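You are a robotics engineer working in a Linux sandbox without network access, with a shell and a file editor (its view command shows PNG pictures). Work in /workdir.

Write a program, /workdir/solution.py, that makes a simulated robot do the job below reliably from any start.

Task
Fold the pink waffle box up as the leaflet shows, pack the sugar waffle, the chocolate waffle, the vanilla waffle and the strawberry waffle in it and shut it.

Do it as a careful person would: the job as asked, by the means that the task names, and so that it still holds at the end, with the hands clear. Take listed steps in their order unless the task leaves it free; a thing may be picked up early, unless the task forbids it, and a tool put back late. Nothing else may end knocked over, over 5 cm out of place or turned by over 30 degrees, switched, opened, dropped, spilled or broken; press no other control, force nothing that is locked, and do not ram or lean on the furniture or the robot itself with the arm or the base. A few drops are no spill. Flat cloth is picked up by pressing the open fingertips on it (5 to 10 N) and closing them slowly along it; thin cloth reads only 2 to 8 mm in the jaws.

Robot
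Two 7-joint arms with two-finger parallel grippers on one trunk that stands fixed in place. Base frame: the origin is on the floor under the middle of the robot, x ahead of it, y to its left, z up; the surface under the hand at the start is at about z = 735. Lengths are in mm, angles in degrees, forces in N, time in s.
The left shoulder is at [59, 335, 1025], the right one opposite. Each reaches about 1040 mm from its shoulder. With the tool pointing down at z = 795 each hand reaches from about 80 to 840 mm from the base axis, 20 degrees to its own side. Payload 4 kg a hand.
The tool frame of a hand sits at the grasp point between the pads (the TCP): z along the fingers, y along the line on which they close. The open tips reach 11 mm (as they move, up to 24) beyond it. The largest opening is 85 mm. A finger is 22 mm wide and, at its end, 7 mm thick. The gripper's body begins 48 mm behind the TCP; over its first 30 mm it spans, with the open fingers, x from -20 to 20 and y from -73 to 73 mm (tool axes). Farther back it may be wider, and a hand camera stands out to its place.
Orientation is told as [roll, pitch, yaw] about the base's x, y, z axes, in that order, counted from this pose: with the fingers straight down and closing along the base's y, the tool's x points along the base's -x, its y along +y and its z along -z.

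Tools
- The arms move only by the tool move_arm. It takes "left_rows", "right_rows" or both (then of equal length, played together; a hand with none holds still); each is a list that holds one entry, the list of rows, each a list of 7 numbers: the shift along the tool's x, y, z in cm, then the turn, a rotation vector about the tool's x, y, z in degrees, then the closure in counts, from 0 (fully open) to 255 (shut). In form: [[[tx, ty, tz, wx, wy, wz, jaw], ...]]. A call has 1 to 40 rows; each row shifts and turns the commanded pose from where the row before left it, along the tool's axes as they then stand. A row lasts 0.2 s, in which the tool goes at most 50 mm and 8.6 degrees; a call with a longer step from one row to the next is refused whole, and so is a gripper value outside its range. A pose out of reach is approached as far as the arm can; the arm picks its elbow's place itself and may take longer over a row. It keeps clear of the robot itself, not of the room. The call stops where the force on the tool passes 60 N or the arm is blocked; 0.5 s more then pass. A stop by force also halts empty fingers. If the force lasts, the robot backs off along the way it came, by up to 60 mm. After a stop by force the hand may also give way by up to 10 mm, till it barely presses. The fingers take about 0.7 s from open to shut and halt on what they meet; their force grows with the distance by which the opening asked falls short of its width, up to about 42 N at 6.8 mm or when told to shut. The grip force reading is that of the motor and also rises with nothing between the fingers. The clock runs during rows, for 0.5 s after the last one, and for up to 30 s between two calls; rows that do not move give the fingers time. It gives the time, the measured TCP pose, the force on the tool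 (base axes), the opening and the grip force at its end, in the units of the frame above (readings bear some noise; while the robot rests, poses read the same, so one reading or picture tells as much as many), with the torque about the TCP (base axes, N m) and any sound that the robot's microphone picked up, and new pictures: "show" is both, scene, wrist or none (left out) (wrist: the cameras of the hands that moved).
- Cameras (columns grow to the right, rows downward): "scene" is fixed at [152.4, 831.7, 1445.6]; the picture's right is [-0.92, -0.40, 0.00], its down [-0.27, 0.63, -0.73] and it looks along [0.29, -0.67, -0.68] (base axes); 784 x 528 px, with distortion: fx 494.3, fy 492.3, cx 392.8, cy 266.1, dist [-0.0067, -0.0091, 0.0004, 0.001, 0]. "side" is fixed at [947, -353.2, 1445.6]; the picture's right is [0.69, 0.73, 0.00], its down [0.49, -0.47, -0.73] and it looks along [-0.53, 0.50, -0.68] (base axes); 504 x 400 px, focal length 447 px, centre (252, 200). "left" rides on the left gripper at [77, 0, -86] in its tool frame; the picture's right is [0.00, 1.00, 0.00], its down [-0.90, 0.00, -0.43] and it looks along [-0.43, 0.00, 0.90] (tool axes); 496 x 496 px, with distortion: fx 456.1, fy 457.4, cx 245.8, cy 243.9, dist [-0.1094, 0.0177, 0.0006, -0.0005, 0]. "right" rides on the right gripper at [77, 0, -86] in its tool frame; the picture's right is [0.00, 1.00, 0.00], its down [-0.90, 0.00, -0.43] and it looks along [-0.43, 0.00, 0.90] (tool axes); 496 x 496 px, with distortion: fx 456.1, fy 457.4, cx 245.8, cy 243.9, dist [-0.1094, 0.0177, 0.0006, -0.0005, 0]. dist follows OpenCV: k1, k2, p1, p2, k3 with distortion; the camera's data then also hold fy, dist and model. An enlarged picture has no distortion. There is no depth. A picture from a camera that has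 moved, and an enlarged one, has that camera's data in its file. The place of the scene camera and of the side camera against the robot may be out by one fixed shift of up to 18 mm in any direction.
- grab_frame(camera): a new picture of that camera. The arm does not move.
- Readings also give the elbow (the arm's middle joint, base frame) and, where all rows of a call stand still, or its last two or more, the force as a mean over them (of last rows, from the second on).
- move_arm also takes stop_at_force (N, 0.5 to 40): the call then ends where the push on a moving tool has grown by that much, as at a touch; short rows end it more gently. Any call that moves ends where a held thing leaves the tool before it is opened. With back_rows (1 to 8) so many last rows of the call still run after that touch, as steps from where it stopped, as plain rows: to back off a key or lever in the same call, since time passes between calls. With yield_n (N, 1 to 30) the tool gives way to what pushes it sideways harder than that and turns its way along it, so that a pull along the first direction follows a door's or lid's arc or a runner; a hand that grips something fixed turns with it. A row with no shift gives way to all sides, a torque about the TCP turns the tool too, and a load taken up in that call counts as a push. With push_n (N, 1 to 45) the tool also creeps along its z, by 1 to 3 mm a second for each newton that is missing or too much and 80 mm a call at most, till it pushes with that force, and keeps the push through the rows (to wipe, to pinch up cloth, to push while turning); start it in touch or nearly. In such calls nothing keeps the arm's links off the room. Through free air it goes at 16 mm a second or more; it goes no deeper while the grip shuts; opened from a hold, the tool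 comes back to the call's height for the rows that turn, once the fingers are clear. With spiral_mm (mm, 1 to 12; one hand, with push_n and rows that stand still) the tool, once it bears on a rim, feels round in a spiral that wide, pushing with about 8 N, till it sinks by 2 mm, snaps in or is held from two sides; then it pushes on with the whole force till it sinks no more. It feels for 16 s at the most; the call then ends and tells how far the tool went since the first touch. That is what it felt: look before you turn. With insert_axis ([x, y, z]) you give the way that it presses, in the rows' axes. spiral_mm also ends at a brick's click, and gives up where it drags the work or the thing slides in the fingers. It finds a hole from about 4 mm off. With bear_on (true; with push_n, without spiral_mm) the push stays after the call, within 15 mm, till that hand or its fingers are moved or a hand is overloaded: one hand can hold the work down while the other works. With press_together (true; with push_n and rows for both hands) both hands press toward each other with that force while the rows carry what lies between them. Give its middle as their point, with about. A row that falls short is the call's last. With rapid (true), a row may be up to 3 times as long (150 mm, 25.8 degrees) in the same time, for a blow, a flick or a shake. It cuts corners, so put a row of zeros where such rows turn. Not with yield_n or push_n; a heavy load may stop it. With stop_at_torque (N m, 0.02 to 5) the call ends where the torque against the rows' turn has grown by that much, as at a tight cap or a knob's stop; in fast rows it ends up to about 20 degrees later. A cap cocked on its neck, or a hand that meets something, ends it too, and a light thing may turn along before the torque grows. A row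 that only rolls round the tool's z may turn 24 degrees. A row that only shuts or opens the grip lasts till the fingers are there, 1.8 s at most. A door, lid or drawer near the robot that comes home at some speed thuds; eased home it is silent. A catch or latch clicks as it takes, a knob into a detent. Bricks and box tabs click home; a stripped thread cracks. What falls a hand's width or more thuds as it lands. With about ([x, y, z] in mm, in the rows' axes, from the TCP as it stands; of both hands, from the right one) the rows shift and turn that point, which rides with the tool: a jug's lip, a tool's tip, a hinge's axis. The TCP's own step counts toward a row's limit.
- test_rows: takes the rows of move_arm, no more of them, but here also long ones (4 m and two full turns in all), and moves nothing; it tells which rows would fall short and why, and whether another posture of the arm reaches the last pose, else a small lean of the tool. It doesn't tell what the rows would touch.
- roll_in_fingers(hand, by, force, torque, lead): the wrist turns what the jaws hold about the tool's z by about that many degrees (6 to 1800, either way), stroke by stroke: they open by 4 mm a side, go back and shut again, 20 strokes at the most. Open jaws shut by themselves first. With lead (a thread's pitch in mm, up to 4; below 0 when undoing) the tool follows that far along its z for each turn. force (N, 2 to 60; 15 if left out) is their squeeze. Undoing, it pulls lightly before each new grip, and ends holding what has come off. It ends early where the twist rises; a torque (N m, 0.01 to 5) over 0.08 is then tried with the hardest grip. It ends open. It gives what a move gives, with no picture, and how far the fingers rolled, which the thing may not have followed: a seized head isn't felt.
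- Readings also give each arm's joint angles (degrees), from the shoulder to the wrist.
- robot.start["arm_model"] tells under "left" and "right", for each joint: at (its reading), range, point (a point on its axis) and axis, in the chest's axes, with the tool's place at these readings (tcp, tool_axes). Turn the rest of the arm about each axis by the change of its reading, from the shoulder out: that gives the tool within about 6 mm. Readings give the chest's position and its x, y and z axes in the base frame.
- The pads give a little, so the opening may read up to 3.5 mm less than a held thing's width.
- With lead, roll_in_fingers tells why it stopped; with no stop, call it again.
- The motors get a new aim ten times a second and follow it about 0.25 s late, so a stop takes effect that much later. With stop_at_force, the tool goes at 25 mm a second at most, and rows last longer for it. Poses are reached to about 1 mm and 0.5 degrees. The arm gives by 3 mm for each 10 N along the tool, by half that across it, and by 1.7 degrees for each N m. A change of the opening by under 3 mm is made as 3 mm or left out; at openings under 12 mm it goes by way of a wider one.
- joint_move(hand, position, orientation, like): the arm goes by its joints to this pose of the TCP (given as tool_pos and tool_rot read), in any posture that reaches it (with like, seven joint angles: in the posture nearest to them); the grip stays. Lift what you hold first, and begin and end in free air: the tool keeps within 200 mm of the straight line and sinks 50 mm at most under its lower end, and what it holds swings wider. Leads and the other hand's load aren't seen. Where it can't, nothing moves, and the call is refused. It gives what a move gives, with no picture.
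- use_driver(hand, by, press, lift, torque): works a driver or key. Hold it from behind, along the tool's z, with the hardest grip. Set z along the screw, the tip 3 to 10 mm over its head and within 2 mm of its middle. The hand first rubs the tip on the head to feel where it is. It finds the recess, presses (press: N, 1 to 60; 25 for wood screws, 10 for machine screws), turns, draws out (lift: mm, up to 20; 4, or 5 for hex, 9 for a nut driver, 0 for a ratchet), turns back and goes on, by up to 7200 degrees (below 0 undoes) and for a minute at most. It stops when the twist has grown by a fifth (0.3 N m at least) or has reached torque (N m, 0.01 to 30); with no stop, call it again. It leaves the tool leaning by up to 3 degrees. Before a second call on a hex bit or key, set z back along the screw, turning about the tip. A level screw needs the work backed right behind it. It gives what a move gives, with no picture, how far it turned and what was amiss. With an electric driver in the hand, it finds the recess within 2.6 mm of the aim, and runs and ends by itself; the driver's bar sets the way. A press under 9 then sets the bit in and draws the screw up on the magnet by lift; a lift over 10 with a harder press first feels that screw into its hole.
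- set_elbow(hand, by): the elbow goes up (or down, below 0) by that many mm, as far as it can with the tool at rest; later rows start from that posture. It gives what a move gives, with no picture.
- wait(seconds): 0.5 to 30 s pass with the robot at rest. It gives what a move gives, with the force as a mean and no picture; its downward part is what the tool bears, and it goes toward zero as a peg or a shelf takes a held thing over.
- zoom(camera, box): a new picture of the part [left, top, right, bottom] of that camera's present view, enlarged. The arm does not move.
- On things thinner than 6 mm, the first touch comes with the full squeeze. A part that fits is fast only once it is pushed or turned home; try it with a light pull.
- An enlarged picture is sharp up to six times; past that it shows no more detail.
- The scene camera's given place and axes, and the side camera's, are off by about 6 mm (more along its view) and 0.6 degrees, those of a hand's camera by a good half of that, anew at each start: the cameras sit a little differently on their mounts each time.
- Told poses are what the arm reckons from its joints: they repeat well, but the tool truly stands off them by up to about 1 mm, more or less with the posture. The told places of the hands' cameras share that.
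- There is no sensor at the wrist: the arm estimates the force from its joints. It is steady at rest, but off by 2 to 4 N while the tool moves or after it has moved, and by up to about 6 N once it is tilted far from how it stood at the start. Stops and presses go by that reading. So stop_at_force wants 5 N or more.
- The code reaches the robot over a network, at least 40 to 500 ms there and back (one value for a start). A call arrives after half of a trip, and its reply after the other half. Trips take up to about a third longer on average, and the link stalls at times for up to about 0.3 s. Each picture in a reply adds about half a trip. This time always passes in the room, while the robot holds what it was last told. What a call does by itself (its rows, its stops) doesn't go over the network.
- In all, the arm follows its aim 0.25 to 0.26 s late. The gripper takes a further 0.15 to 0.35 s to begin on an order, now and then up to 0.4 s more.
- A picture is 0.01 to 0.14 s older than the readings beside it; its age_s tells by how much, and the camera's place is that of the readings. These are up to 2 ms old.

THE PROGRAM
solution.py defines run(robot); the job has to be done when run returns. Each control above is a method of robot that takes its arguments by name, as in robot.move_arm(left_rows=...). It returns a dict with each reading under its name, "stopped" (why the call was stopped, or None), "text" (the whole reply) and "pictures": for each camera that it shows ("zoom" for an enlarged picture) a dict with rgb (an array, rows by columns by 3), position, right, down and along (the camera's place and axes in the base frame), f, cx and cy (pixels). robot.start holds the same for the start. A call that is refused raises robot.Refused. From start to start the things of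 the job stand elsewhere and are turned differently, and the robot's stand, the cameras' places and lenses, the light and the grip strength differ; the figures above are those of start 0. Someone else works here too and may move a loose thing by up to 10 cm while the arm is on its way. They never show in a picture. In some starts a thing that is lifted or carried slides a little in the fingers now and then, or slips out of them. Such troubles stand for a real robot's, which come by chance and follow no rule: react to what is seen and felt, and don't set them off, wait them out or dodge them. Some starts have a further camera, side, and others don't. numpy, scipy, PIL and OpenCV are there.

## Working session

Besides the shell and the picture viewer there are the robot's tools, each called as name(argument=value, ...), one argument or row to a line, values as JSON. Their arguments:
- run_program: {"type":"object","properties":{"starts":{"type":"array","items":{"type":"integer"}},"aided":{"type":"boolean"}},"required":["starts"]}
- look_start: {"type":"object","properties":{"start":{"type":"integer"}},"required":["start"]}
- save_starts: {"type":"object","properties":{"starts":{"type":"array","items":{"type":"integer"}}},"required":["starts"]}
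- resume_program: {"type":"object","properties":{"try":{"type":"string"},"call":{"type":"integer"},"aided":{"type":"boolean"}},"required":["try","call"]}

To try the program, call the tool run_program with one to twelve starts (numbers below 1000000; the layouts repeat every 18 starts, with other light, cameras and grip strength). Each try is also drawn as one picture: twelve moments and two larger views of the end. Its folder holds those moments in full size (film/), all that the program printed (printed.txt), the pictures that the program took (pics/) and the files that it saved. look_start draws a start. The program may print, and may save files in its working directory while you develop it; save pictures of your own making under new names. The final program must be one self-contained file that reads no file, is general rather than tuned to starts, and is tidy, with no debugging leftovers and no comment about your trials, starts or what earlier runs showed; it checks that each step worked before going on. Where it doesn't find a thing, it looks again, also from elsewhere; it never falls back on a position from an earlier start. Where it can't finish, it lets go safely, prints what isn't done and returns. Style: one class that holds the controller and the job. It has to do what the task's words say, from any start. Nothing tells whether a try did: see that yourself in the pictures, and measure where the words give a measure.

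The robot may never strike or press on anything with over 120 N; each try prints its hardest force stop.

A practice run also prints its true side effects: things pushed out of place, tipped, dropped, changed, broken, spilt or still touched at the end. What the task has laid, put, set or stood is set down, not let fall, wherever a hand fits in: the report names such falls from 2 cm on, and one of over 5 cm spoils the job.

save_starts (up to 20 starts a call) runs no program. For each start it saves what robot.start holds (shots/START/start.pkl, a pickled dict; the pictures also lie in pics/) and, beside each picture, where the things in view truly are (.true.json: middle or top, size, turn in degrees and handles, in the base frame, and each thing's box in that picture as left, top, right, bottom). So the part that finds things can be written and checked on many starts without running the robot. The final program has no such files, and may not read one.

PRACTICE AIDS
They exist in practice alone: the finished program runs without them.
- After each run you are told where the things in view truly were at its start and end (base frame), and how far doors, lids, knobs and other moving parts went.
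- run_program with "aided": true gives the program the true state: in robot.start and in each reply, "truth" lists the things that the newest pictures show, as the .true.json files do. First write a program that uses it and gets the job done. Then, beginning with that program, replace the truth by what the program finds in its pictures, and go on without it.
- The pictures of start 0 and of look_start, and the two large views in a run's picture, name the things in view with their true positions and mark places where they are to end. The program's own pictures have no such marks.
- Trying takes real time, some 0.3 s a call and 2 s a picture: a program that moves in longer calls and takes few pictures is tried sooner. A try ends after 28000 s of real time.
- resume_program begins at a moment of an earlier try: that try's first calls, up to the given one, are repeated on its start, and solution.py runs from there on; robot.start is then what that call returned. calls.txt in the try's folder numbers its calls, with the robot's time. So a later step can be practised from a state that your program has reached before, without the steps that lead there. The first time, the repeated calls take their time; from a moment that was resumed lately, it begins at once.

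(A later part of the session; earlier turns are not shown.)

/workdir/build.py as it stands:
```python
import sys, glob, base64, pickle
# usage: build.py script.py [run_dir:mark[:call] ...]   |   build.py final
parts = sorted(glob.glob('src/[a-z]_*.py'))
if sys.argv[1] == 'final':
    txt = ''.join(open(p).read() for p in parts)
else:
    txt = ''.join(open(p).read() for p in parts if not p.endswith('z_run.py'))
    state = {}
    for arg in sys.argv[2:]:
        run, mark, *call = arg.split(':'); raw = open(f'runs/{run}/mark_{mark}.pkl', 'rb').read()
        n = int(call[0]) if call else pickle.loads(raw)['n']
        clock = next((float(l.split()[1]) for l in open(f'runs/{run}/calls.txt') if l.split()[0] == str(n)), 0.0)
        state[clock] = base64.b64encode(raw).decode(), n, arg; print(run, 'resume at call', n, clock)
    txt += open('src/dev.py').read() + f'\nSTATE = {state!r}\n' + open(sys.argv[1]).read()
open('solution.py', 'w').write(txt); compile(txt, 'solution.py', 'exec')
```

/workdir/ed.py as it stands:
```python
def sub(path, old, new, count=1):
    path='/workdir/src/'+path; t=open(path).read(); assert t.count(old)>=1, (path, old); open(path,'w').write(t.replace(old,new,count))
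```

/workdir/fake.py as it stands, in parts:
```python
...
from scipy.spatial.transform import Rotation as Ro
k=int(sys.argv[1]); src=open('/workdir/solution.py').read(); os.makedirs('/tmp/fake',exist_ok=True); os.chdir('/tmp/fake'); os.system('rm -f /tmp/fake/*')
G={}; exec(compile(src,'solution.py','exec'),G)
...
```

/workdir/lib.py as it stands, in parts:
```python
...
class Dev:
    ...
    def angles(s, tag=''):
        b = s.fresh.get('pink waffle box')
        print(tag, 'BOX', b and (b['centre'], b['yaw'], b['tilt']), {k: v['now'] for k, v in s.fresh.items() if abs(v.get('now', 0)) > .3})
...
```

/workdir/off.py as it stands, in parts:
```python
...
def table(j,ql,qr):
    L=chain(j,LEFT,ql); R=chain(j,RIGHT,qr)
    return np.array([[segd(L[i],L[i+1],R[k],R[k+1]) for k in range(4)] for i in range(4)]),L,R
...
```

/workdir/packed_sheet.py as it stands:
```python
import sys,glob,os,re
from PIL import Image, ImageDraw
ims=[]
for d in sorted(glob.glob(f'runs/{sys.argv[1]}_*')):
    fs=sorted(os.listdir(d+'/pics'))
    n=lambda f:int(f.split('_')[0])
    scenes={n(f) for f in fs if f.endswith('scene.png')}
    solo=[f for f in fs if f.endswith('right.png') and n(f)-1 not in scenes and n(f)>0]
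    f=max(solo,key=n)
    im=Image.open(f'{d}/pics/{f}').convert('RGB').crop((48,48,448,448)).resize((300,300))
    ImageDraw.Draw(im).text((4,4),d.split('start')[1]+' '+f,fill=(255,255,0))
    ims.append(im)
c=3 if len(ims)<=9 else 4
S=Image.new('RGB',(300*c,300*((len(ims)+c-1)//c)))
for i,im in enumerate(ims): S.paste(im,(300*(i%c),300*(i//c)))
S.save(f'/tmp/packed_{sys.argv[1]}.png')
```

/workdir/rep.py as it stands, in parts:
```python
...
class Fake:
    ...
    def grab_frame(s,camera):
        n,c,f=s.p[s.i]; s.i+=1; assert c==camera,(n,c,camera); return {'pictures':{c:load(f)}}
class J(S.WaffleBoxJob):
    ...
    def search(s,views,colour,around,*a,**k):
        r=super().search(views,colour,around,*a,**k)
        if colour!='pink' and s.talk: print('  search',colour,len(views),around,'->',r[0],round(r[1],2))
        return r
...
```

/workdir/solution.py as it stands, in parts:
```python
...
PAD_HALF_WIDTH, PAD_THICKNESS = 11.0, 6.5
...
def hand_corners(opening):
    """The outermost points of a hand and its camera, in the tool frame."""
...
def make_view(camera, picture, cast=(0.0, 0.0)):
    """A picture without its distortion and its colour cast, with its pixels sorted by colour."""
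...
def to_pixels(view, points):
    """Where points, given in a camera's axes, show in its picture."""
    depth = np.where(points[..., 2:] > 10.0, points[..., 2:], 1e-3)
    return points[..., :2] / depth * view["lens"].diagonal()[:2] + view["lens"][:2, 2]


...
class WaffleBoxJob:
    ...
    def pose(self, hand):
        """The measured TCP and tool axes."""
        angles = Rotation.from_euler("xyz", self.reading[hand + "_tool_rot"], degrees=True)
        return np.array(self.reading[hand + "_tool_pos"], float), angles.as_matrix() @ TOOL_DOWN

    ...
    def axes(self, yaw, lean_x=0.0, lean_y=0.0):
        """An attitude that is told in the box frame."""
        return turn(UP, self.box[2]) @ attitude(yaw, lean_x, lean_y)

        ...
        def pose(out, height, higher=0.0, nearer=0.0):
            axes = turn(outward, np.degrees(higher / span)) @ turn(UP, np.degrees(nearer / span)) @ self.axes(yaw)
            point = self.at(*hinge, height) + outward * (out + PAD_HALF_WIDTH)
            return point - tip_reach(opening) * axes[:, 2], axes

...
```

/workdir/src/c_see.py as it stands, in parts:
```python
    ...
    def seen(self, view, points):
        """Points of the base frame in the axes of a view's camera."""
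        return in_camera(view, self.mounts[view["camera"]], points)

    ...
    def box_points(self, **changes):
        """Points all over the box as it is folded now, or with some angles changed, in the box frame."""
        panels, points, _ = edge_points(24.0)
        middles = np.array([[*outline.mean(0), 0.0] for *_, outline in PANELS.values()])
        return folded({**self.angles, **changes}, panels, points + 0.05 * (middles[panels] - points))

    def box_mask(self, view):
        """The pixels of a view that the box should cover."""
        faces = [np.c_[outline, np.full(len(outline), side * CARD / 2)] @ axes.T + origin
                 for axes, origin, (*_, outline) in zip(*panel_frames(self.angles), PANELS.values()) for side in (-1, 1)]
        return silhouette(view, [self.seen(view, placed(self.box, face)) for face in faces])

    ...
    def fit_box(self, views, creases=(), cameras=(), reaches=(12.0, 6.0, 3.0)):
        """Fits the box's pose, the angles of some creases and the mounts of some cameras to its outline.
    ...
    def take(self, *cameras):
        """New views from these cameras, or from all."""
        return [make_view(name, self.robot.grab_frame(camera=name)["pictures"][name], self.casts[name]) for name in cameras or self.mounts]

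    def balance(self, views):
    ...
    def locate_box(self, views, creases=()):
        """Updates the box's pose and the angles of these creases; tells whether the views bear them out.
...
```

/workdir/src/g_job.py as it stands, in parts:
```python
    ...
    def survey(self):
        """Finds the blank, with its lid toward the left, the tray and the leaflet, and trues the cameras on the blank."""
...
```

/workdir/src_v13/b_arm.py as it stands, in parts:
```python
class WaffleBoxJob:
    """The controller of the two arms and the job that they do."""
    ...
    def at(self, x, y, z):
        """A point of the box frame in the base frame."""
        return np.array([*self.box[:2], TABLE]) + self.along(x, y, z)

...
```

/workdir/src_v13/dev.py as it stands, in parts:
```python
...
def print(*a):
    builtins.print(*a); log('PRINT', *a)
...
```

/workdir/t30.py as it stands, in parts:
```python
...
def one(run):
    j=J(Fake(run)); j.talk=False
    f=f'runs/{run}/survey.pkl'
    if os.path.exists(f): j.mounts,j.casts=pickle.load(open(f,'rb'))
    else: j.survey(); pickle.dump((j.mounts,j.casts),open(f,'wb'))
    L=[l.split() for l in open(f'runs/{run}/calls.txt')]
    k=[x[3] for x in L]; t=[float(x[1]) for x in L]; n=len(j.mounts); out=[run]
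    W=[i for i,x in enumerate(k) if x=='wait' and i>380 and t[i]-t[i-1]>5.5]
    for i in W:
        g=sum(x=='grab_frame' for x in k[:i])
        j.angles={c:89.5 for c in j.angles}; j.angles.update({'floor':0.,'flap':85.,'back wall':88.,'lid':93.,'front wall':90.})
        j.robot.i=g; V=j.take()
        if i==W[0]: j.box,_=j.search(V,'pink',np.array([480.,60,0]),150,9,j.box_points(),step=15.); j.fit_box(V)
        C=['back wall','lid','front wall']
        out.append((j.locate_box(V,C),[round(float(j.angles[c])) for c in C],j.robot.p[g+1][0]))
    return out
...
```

```bash
cd /workdir; cat > /tmp/earscan.py <<'E'
import sys; sys.path.insert(0,'/workdir')
from rep import *
run=sys.argv[1]
j=J(Fake(run)); j.talk=False; j.survey(); print(j.box,j.tray,j.leaflet)
def goto(n):
    j.robot.i=next(i for i,x in enumerate(j.robot.p) if x[0]==n)
j.angles.update({'far wall':86,'near wall':86,'far back ear':88,'near back ear':88})
goto(126); v=j.take(); 
j.box,_=j.search(v,'pink',j.box,200,45,j.box_points())
print(j.locate_box(v,['far back ear','near back ear']),j.box,j.angles)
goto(142); v=j.take(); print(j.locate_box(v),j.box)
for n in (171,195,219):
    goto(n); v=j.take()
    j.angles.update({'far front ear':88,'near front ear':88})
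    for crease in ('far front ear','near front ear'):
        for view in v:
            row=[]
            for a in np.arange(0,125,8):
                j.angles[crease]=a
                m=j.box_mask(view).astype(bool)
                area=(np.linalg.norm(view["position"] - j.at(0, 0, 0)) / view["lens"][0, 0]) ** 2
                row.append(min(area,1.5)*(int(view['pink'][m].sum())-int(view['wood'][m].sum())))
            row=np.array(row); print(n,crease,view['camera'],np.round(row-row[11]).astype(int))
        j.angles[crease]=88
    print(j.locate_box(v,['far front ear','near front ear']),j.box,{k:round(a) for k,a in j.angles.items() if a})
E
python3 /tmp/earscan.py 130_start10011
```

```text
[446.94 351.23   8.79] [394.71 -54.59  82.25] [696.   291.33  -0.89]
True [486.48 268.79  -0.15] {'floor': 0.0, 'far wall': 86, 'near wall': 86, 'far front ear': 0.0, 'far back ear': np.float64(83.26111879129121), 'near front ear': 0.0, 'near back ear': np.float64(48.693235404139074), 'front wall': 0.0, 'rim': 0.0, 'inner wall': 0.0, 'back wall': 0.0, 'lid': 0.0, 'far wing': 0.0, 'near wing': 0.0, 'flap': 0.0}
True [444.15 284.1    0.06]
171 far front ear scene [-450 -315 -192 -126  -62  -16    4    0    0    0    0    0    0    0    0    0]
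171 far front ear right [-1127  -837  -496  -301  -201  -139   -99   -58   -36   -12     0     0    -1    -1    -3    -3]
171 far front ear left [0 0 0 0 0 0 0 0 0 0 0 0 0 0 0 0]
171 far front ear side [ -4 -20 -20 -12  -3   0   2   2   2   2   0   0   0  -3  -4  -8]
171 near front ear scene [15  4  2  0  0  0  0  0  0  0  0  0  0  0  0  0]
171 near front ear right [ 269  156  -54 -196 -139  -95  -67  -37  -17    5    0    0   -2   -2   -2   -3]
171 near front ear left [0 0 0 0 0 0 0 0 0 0 0 0 0 0 0 0]
171 near front ear side [3 0 0 0 0 0 0 0 0 0 0 0 0 0 0 0]
True [443.99 283.91   0.12] {'far wall': 86, 'near wall': 86, 'far front ear': 88, 'far back ear': 83, 'near back ear': 49}
195 far front ear scene [-453 -318 -196 -128  -62  -16   -2    0    0    0    0    0    0    0    0    0]
195 far front ear right [-1117  -883  -529  -329  -223  -144  -106   -67   -43   -15     1     0     0     0     0     0]
195 far front ear left [0 0 0 0 0 0 0 0 0 0 0 0 0 0 0 0]
195 far front ear side [-15 -28 -26 -15  -3   2   3   3   2   0   0   0   0  -2  -3  -4]
195 near front ear scene [24  4  2  0  0  0  0  0  0  0  0  0  0  0  0  0]
195 near front ear right [ 206   31 -153 -203 -135  -94  -67  -54  -39  -16   -4    0    0   -6   -6   -6]
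195 near front ear left [0 0 0 0 0 0 0 0 0 0 0 0 0 0 0 0]
195 near front ear side [0 0 0 0 0 0 0 0 0 0 0 0 0 0 0 0]
True [443.96 283.89   0.08] {'far wall': 86, 'near wall': 86, 'far front ear': 88, 'far back ear': 83, 'near back ear': 49}
219 far front ear scene [-474 -338 -212 -141  -70  -21    0    0    0    0    0    0    0    0    0    0]
219 far front ear right [-1094  -888  -518  -320  -220  -152  -104   -67   -43   -15     1     0     0     0     0    -1]
219 far front ear left [0 0 0 0 0 0 0 0 0 0 0 0 0 0 0 0]
219 far front ear side [-12 -22 -21 -10   0   4   6   4   2   0   0   0   0  -3  -4  -6]
219 near front ear scene [16  4  2  0  0  0  0  0  0  0  0  0  0  0  0  0]
219 near front ear right [  88  -62 -203 -197 -128  -89  -62  -48  -35  -14   -3    0    0   -1   -3   -9]
219 near front ear left [0 0 0 0 0 0 0 0 0 0 0 0 0 0 0 0]
219 near front ear side [0 0 0 0 0 0 0 0 0 0 0 0 0 0 0 0]
True [443.58 283.86   0.08] {'far wall': 86, 'near wall': 86, 'far front ear': 88, 'far back ear': 83, 'near front ear': 88, 'near back ear': 49}
```

```bash
cd /workdir; cat > /tmp/earview.py <<'E'
import sys; sys.path.insert(0,'/workdir')
from rep import *
run=sys.argv[1]
j=J(Fake(run)); j.talk=False; j.survey(); print(j.casts)
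def goto(n):
    j.robot.i=next(i for i,x in enumerate(j.robot.p) if x[0]==n)
out=[]
for n in map(int,sys.argv[2:]):
    goto(n); v=j.take()
    row=[]
    for view in v:
        if view['camera'] in('right','left'):
            c=np.zeros_like(view['rgb']); c[view['pink']]=(255,0,255); c[view['wood']]=(0,160,0)
            y=cv2.applyColorMap(np.clip(view['yellowness']*300,0,255).astype(np.uint8),cv2.COLORMAP_JET)[...,::-1]
            row+= [view['rgb'],c] if view['camera']=='left' else [view['rgb'],c]
    out.append(np.hstack(row))
cv2.imwrite('/tmp/sheet.png',cv2.resize(np.vstack(out)[...,::-1],None,fx=.8,fy=.8))
E
python3 /tmp/earview.py 130_start10011 126 171
```

```text
{'scene': array([0.02, 0.06]), 'right': array([0.  , 0.02]), 'left': array([-0.02,  0.  ]), 'side': array([0.02, 0.04])}
```

View /tmp/sheet.png

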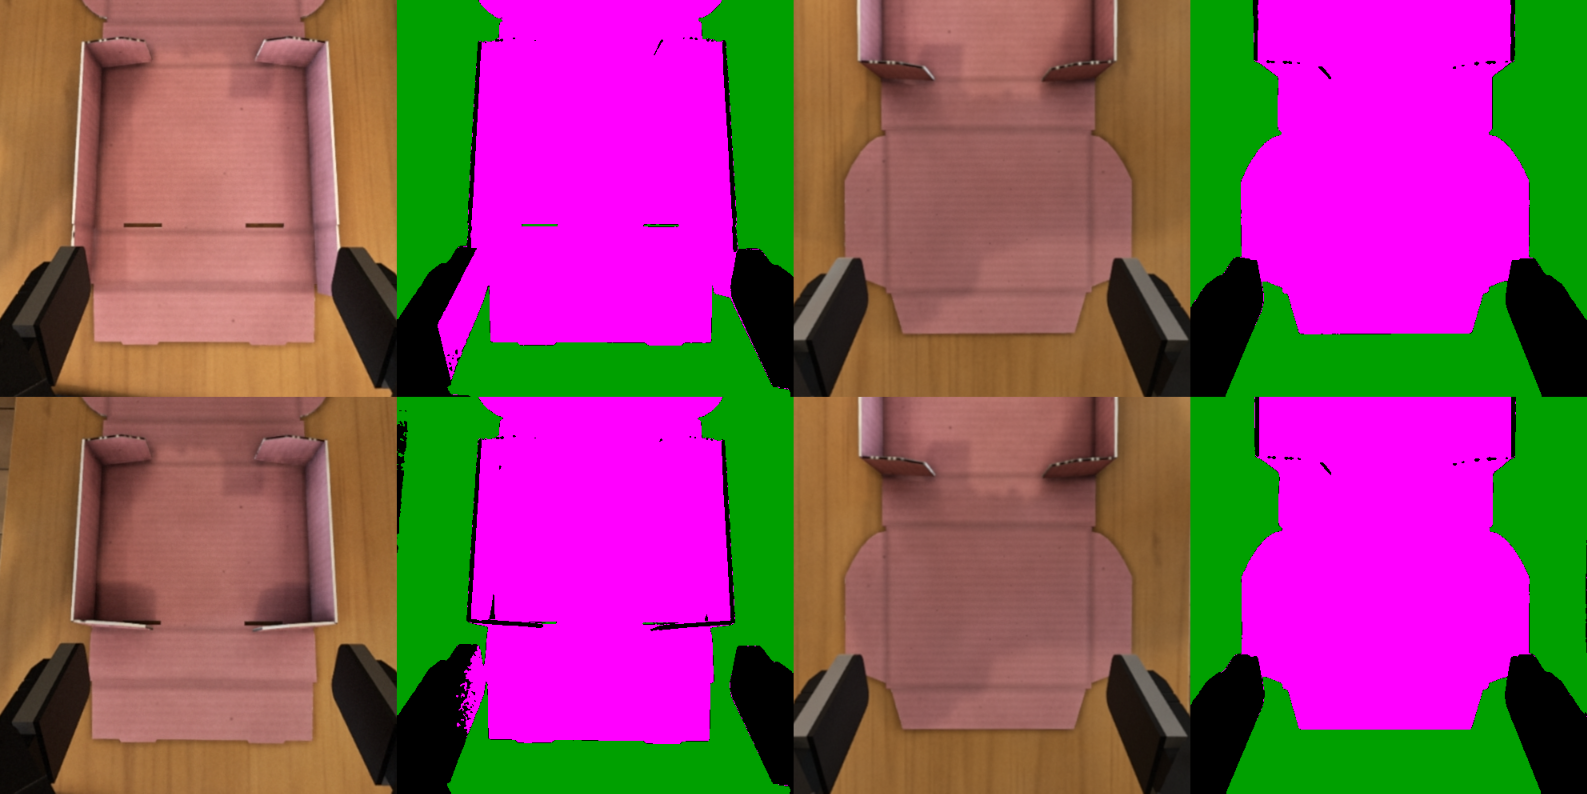

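```bash
cd /workdir; cp -r src src_v14; cp solution.py final_v14.py; grep -n "self.take(\|locate_box(" src/*.py | grep -v "^src/dev"; python3 - <<'E'
from ed import sub
sub('c_see.py','''        return [make_view(name, self.robot.grab_frame(camera=name)["pictures"][name], self.casts[name]) for name in cameras or self.mounts]
''','''        views = [make_view(name, self.robot.grab_frame(camera=name)["pictures"][name], self.casts[name]) for name in cameras or self.mounts]
        for view in filter(on_hand, views):
            self.hide_fingers(view)
        return views

    def hide_fingers(self, view):
        """Takes a hand's own fingers out of its camera's view, since in warm light they can pass for card or table."""
        (place, axes), opening = self.pose(view["camera"]), self.reading[view["camera"] + "_width"]
        outer = hand_corners(opening)[:6]
        finger = np.vstack([outer, np.clip(outer, (-PAD_HALF_WIDTH, 0.0, -np.inf), (PAD_HALF_WIDTH, opening / 2 - 1.0, np.inf))])
        free = np.ones(view["pink"].shape, np.uint8)
        for side in (-1, 1):
            pixels = to_pixels(view, self.seen(view, place + finger * (1, side, 1) @ axes.T))
            cv2.fillConvexPoly(free, cv2.convexHull(np.round(pixels).astype(np.int32)), 0)
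        for colour in ("pink", "wood"):
            view[colour] &= free > 0
''')
E
python3 build.py final; cat runs/130_start10011/pics/172_right.json; cat runs/130_start10011/pics/000_right.json
```

```text
src/b_arm.py:126:        if not self.locate_box(self.take()) or np.linalg.norm(self.box - before) > 12.0:
src/c_see.py:159:    def locate_box(self, views, creases=()):
src/f_pack.py:8:        return self.take(RIGHT)[0]
src/f_pack.py:29:        for waffle in self.find_waffles(self.take(RIGHT)[0], place, top, reach=90.0):
src/f_pack.py:94:        self.locate_box(self.take())
src/f_pack.py:106:            self.locate_box(self.take())
src/g_job.py:92:            views = self.take()
src/g_job.py:93:            if self.locate_box(views, list(expected)) and np.linalg.norm(self.box - before) < 60.0:
src/g_job.py:103:        views = self.take(LEFT, RIGHT)
src/g_job.py:106:            views += self.take(LEFT)
src/g_job.py:108:        views += self.take()
src/g_job.py:110:        return views + self.take(RIGHT)
src/g_job.py:130:            views = self.take()
{"position": [446.7, 177.3, 1085.7], "right": [1.0, 0.005, -0.0016], "down": [0.0047, -0.9857, -0.1685], "along": [-0.0025, 0.1685, -0.9857], "f": 456.1, "cx": 245.8, "cy": 243.9, "fy": 457.4, "dist": [-0.1094, 0.0177, 0.0006, -0.0005, 0], "model": "radial", "age_s": 0.022}{"position": [456.6, -102.7, 1095.0], "right": [0.0002, 1.0, 0.0013], "down": [0.903, -0.0007, 0.4295], "along": [0.4295, 0.0011, -0.9031], "f": 456.1, "cx": 245.8, "cy": 243.9, "fy": 457.4, "dist": [-0.1094, 0.0177, 0.0006, -0.0005, 0], "model": "radial", "age_s": 0.041}
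```

```bash
cd /workdir; cat >> rep.py <<'E'
CAM=np.array([[0,1,0],[-0.903,0,-0.4295],[-0.4295,0,0.903]])
def _hide(s,view):
    A=view['axes'].T@CAM; p=view['position']-A@[77,0,-86]; old=s.pose
    s.pose=lambda h:(p,A); S.WaffleBoxJob.hide_fingers(s,view); del s.pose
if hasattr(S.WaffleBoxJob,'hide_fingers'): J.hide_fingers=_hide
E
python3 /tmp/earscan.py 130_start10011 | grep -v "left\|side\|scene"; python3 /tmp/earview.py 130_start10011 126 171
```

```text
[446.94 351.23   8.79] [394.71 -54.59  82.25] [696.   291.33  -0.89]
True [486.52 268.79  -0.14] {'floor': 0.0, 'far wall': 86, 'near wall': 86, 'far front ear': 0.0, 'far back ear': np.float64(83.2890151644659), 'near front ear': 0.0, 'near back ear': np.float64(48.6349336379411), 'front wall': 0.0, 'rim': 0.0, 'inner wall': 0.0, 'back wall': 0.0, 'lid': 0.0, 'far wing': 0.0, 'near wing': 0.0, 'flap': 0.0}
True [444.14 284.1    0.05]
171 far front ear right [-1091  -837  -496  -301  -201  -139   -99   -58   -36   -12     0     0    -1    -1    -3    -3]
171 near front ear right [-224 -200 -172 -147 -114  -93  -67  -37  -17    5    0    0   -2   -2   -2   -3]
True [443.96 283.9    0.1 ] {'far wall': 86, 'near wall': 86, 'far front ear': 88, 'far back ear': 83, 'near front ear': 88, 'near back ear': 49}
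195 far front ear right [-1079  -883  -529  -329  -210  -144  -106   -67   -43   -15     0     0     0     0     0     0]
195 near front ear right [-221 -192 -166 -137 -118  -94  -67  -54  -39  -16   -6    0    0   -6   -6   -6]
True [443.88 283.89   0.06] {'far wall': 86, 'near wall': 86, 'far front ear': 88, 'far back ear': 83, 'near front ear': 88, 'near back ear': 49}
219 far front ear right [-1069  -858  -522  -320  -220  -152  -104   -71   -43   -12     0     0     0     0    -1    -1]
219 near front ear right [-222 -185 -155 -132 -121  -89  -62  -49  -34  -14   -3    0    0    0   -1   -9]
True [443.65 283.84   0.1 ] {'far wall': 86, 'near wall': 86, 'far front ear': 88, 'far back ear': 83, 'near front ear': 88, 'near back ear': 49}
{'scene': array([0.02, 0.06]), 'right': array([0.  , 0.02]), 'left': array([-0.02,  0.  ]), 'side': array([0.02, 0.04])}
```

View /tmp/sheet.png

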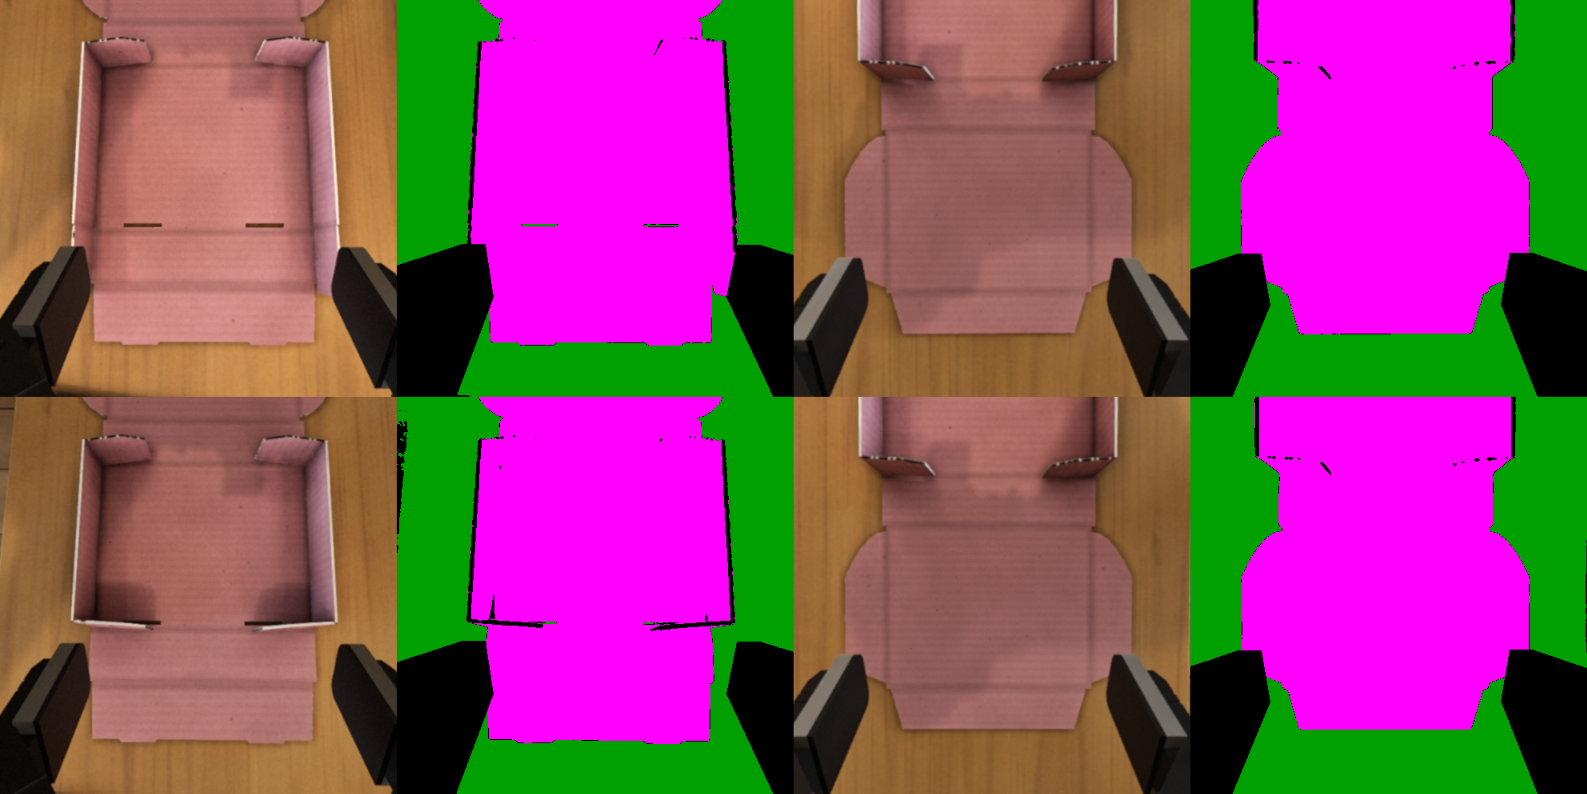

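```bash
cd /workdir; cat > /tmp/earall.py <<'E'
import sys; sys.path.insert(0,'/workdir')
from rep import *
def one(run):
    j=J(Fake(run)); j.talk=False; j.survey()
    L=[l.split() for l in open(f'runs/{run}/calls.txt')]
    k=[x[3] for x in L]; t=[float(x[1]) for x in L]
    ears=[i for i,x in enumerate(k) if x=='wait' and abs(t[i]-t[i-1]-5.2)<.7]
    def views_after(i,noside=False):
        j.robot.i=sum(x=='grab_frame' for x in k[:i]); return j.take()
    j.angles.update({'far wall':86,'near wall':86,'far back ear':88,'near back ear':88})
    out=[]
    for i,fr in ((ears[1],0),(ears[3],88)):
        v=views_after(i)
        j.angles.update({'far front ear':fr,'near front ear':fr})
        j.box,_=j.search(v,'pink',[480,230,0],200,15,j.box_points()); j.fit_box(v,['far wall','near wall']);j.fit_box(v,['far wall','near wall'])
        for vv in (v,v[:3]):
            names=['far front ear','near front ear','far back ear','near back ear']
            j.angles.update(dict.fromkeys(names,88))
            j.locate_box(vv,names); out.append([round(j.angles[n]) for n in names])
    print(run,out,round(j.angles['far wall']),round(j.angles['near wall']),flush=True)
for r in sys.argv[1:]:
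    try: one(r)
    except Exception as e: print(r,'ERR',repr(e))
E
ls runs | grep "^1\(28\|29\|30\)_" | grep -v "130_start8010\|130_start10016" | xargs -P 4 -n 2 python3 /tmp/earall.py
```

```text
128_start8010 ERR ValueError('cannot reshape array of size 1 into shape (75,140)')
129_start8010 ERR ValueError('cannot reshape array of size 1 into shape (75,140)')
130_start10008 [[0, 2, 86, 88], [0, 2, 86, 87], [88, 86, 82, 87], [88, 88, 86, 87]] 85 86
130_start10010 [[0, 0, 89, 91], [0, 0, 89, 89], [88, 88, 89, 91], [88, 88, 81, 88]] 90 87
130_start10012 [[0, 0, 82, 90], [0, 0, 86, 90], [88, 86, 82, 89], [88, 86, 82, 89]] 85 87
130_start10014 [[0, 0, 89, 89], [0, 0, 89, 89], [84, 88, 90, 89], [84, 88, 89, 89]] 85 87
130_start10015 [[0, 0, 83, 88], [0, 0, 83, 88], [88, 88, 83, 88], [88, 88, 83, 88]] 87 89
130_start10011 [[0, 0, 85, 88], [0, 0, 85, 88], [88, 88, 88, 88], [88, 88, 88, 88]] 84 86
130_start10009 [[0, 0, 87, 88], [0, 0, 87, 88], [87, 88, 87, 88], [87, 88, 87, 88]] 86 87
130_start10013 [[0, 0, 83, 88], [0, 0, 83, 88], [89, 86, 81, 88], [89, 88, 81, 88]] 89 86
130_start7016 [[0, 0, 88, 88], [0, 0, 88, 88], [88, 85, 89, 89], [88, 85, 88, 88]] 86 87
130_start7017 [[0, 0, 87, 88], [0, 8, 87, 88], [86, 88, 87, 88], [86, 88, 87, 88]] 86 87
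```

```bash
cd /workdir; python3 build.py final; ls shots | head -3; timeout 500 python3 fake.py 3017 2>&1 | tail -12; python3 packed_sheet.py 130
```

```text
0
1
10
Giving up: the blank, the tray and the leaflet were not all found. Not done: whole job.
clock 66.50000000000001
```

View /tmp/packed_130.png

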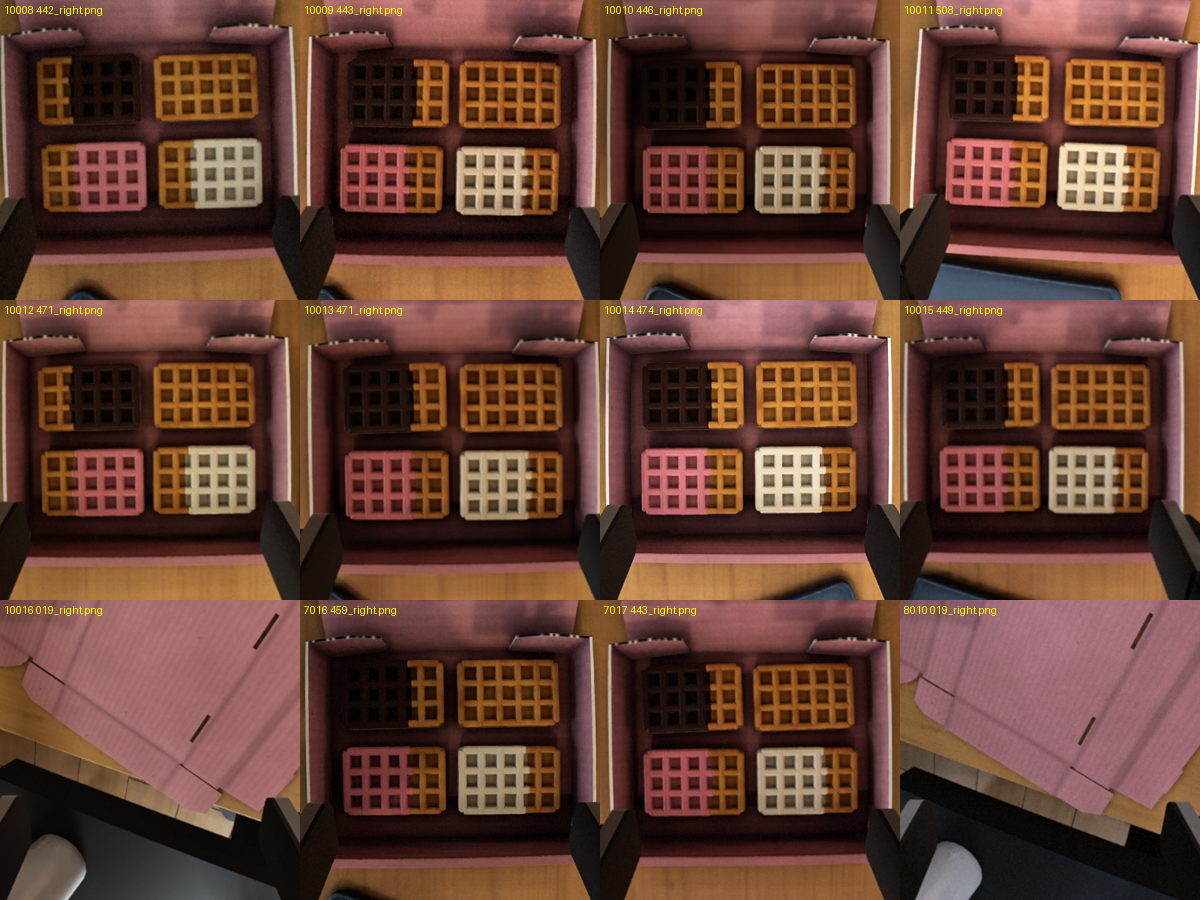

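```bash
cd /workdir; sed 's#/workdir/solution.py#/workdir/final_v12.py#' fake.py > /tmp/fake12.py; echo v12; timeout 250 python3 /tmp/fake12.py 3017 2>&1 | tail -3; echo new; for s in 0 1; do timeout 150 python3 fake.py $s 2>&1 | tail -4; done
```

```text
v12
Giving up: the blank, the tray and the leaflet were not all found. Not done: whole job.
clock 66.50000000000001
new
   30 work/recover/let_go/lift_off
   30 work/recover/let_go
   31 work/recover/let_go/shift
   32 work/recover/stand_back/travel
   30 work/recover/let_go/lift_off
   30 work/recover/let_go
   31 work/recover/let_go/shift
   32 work/recover/stand_back/travel
```

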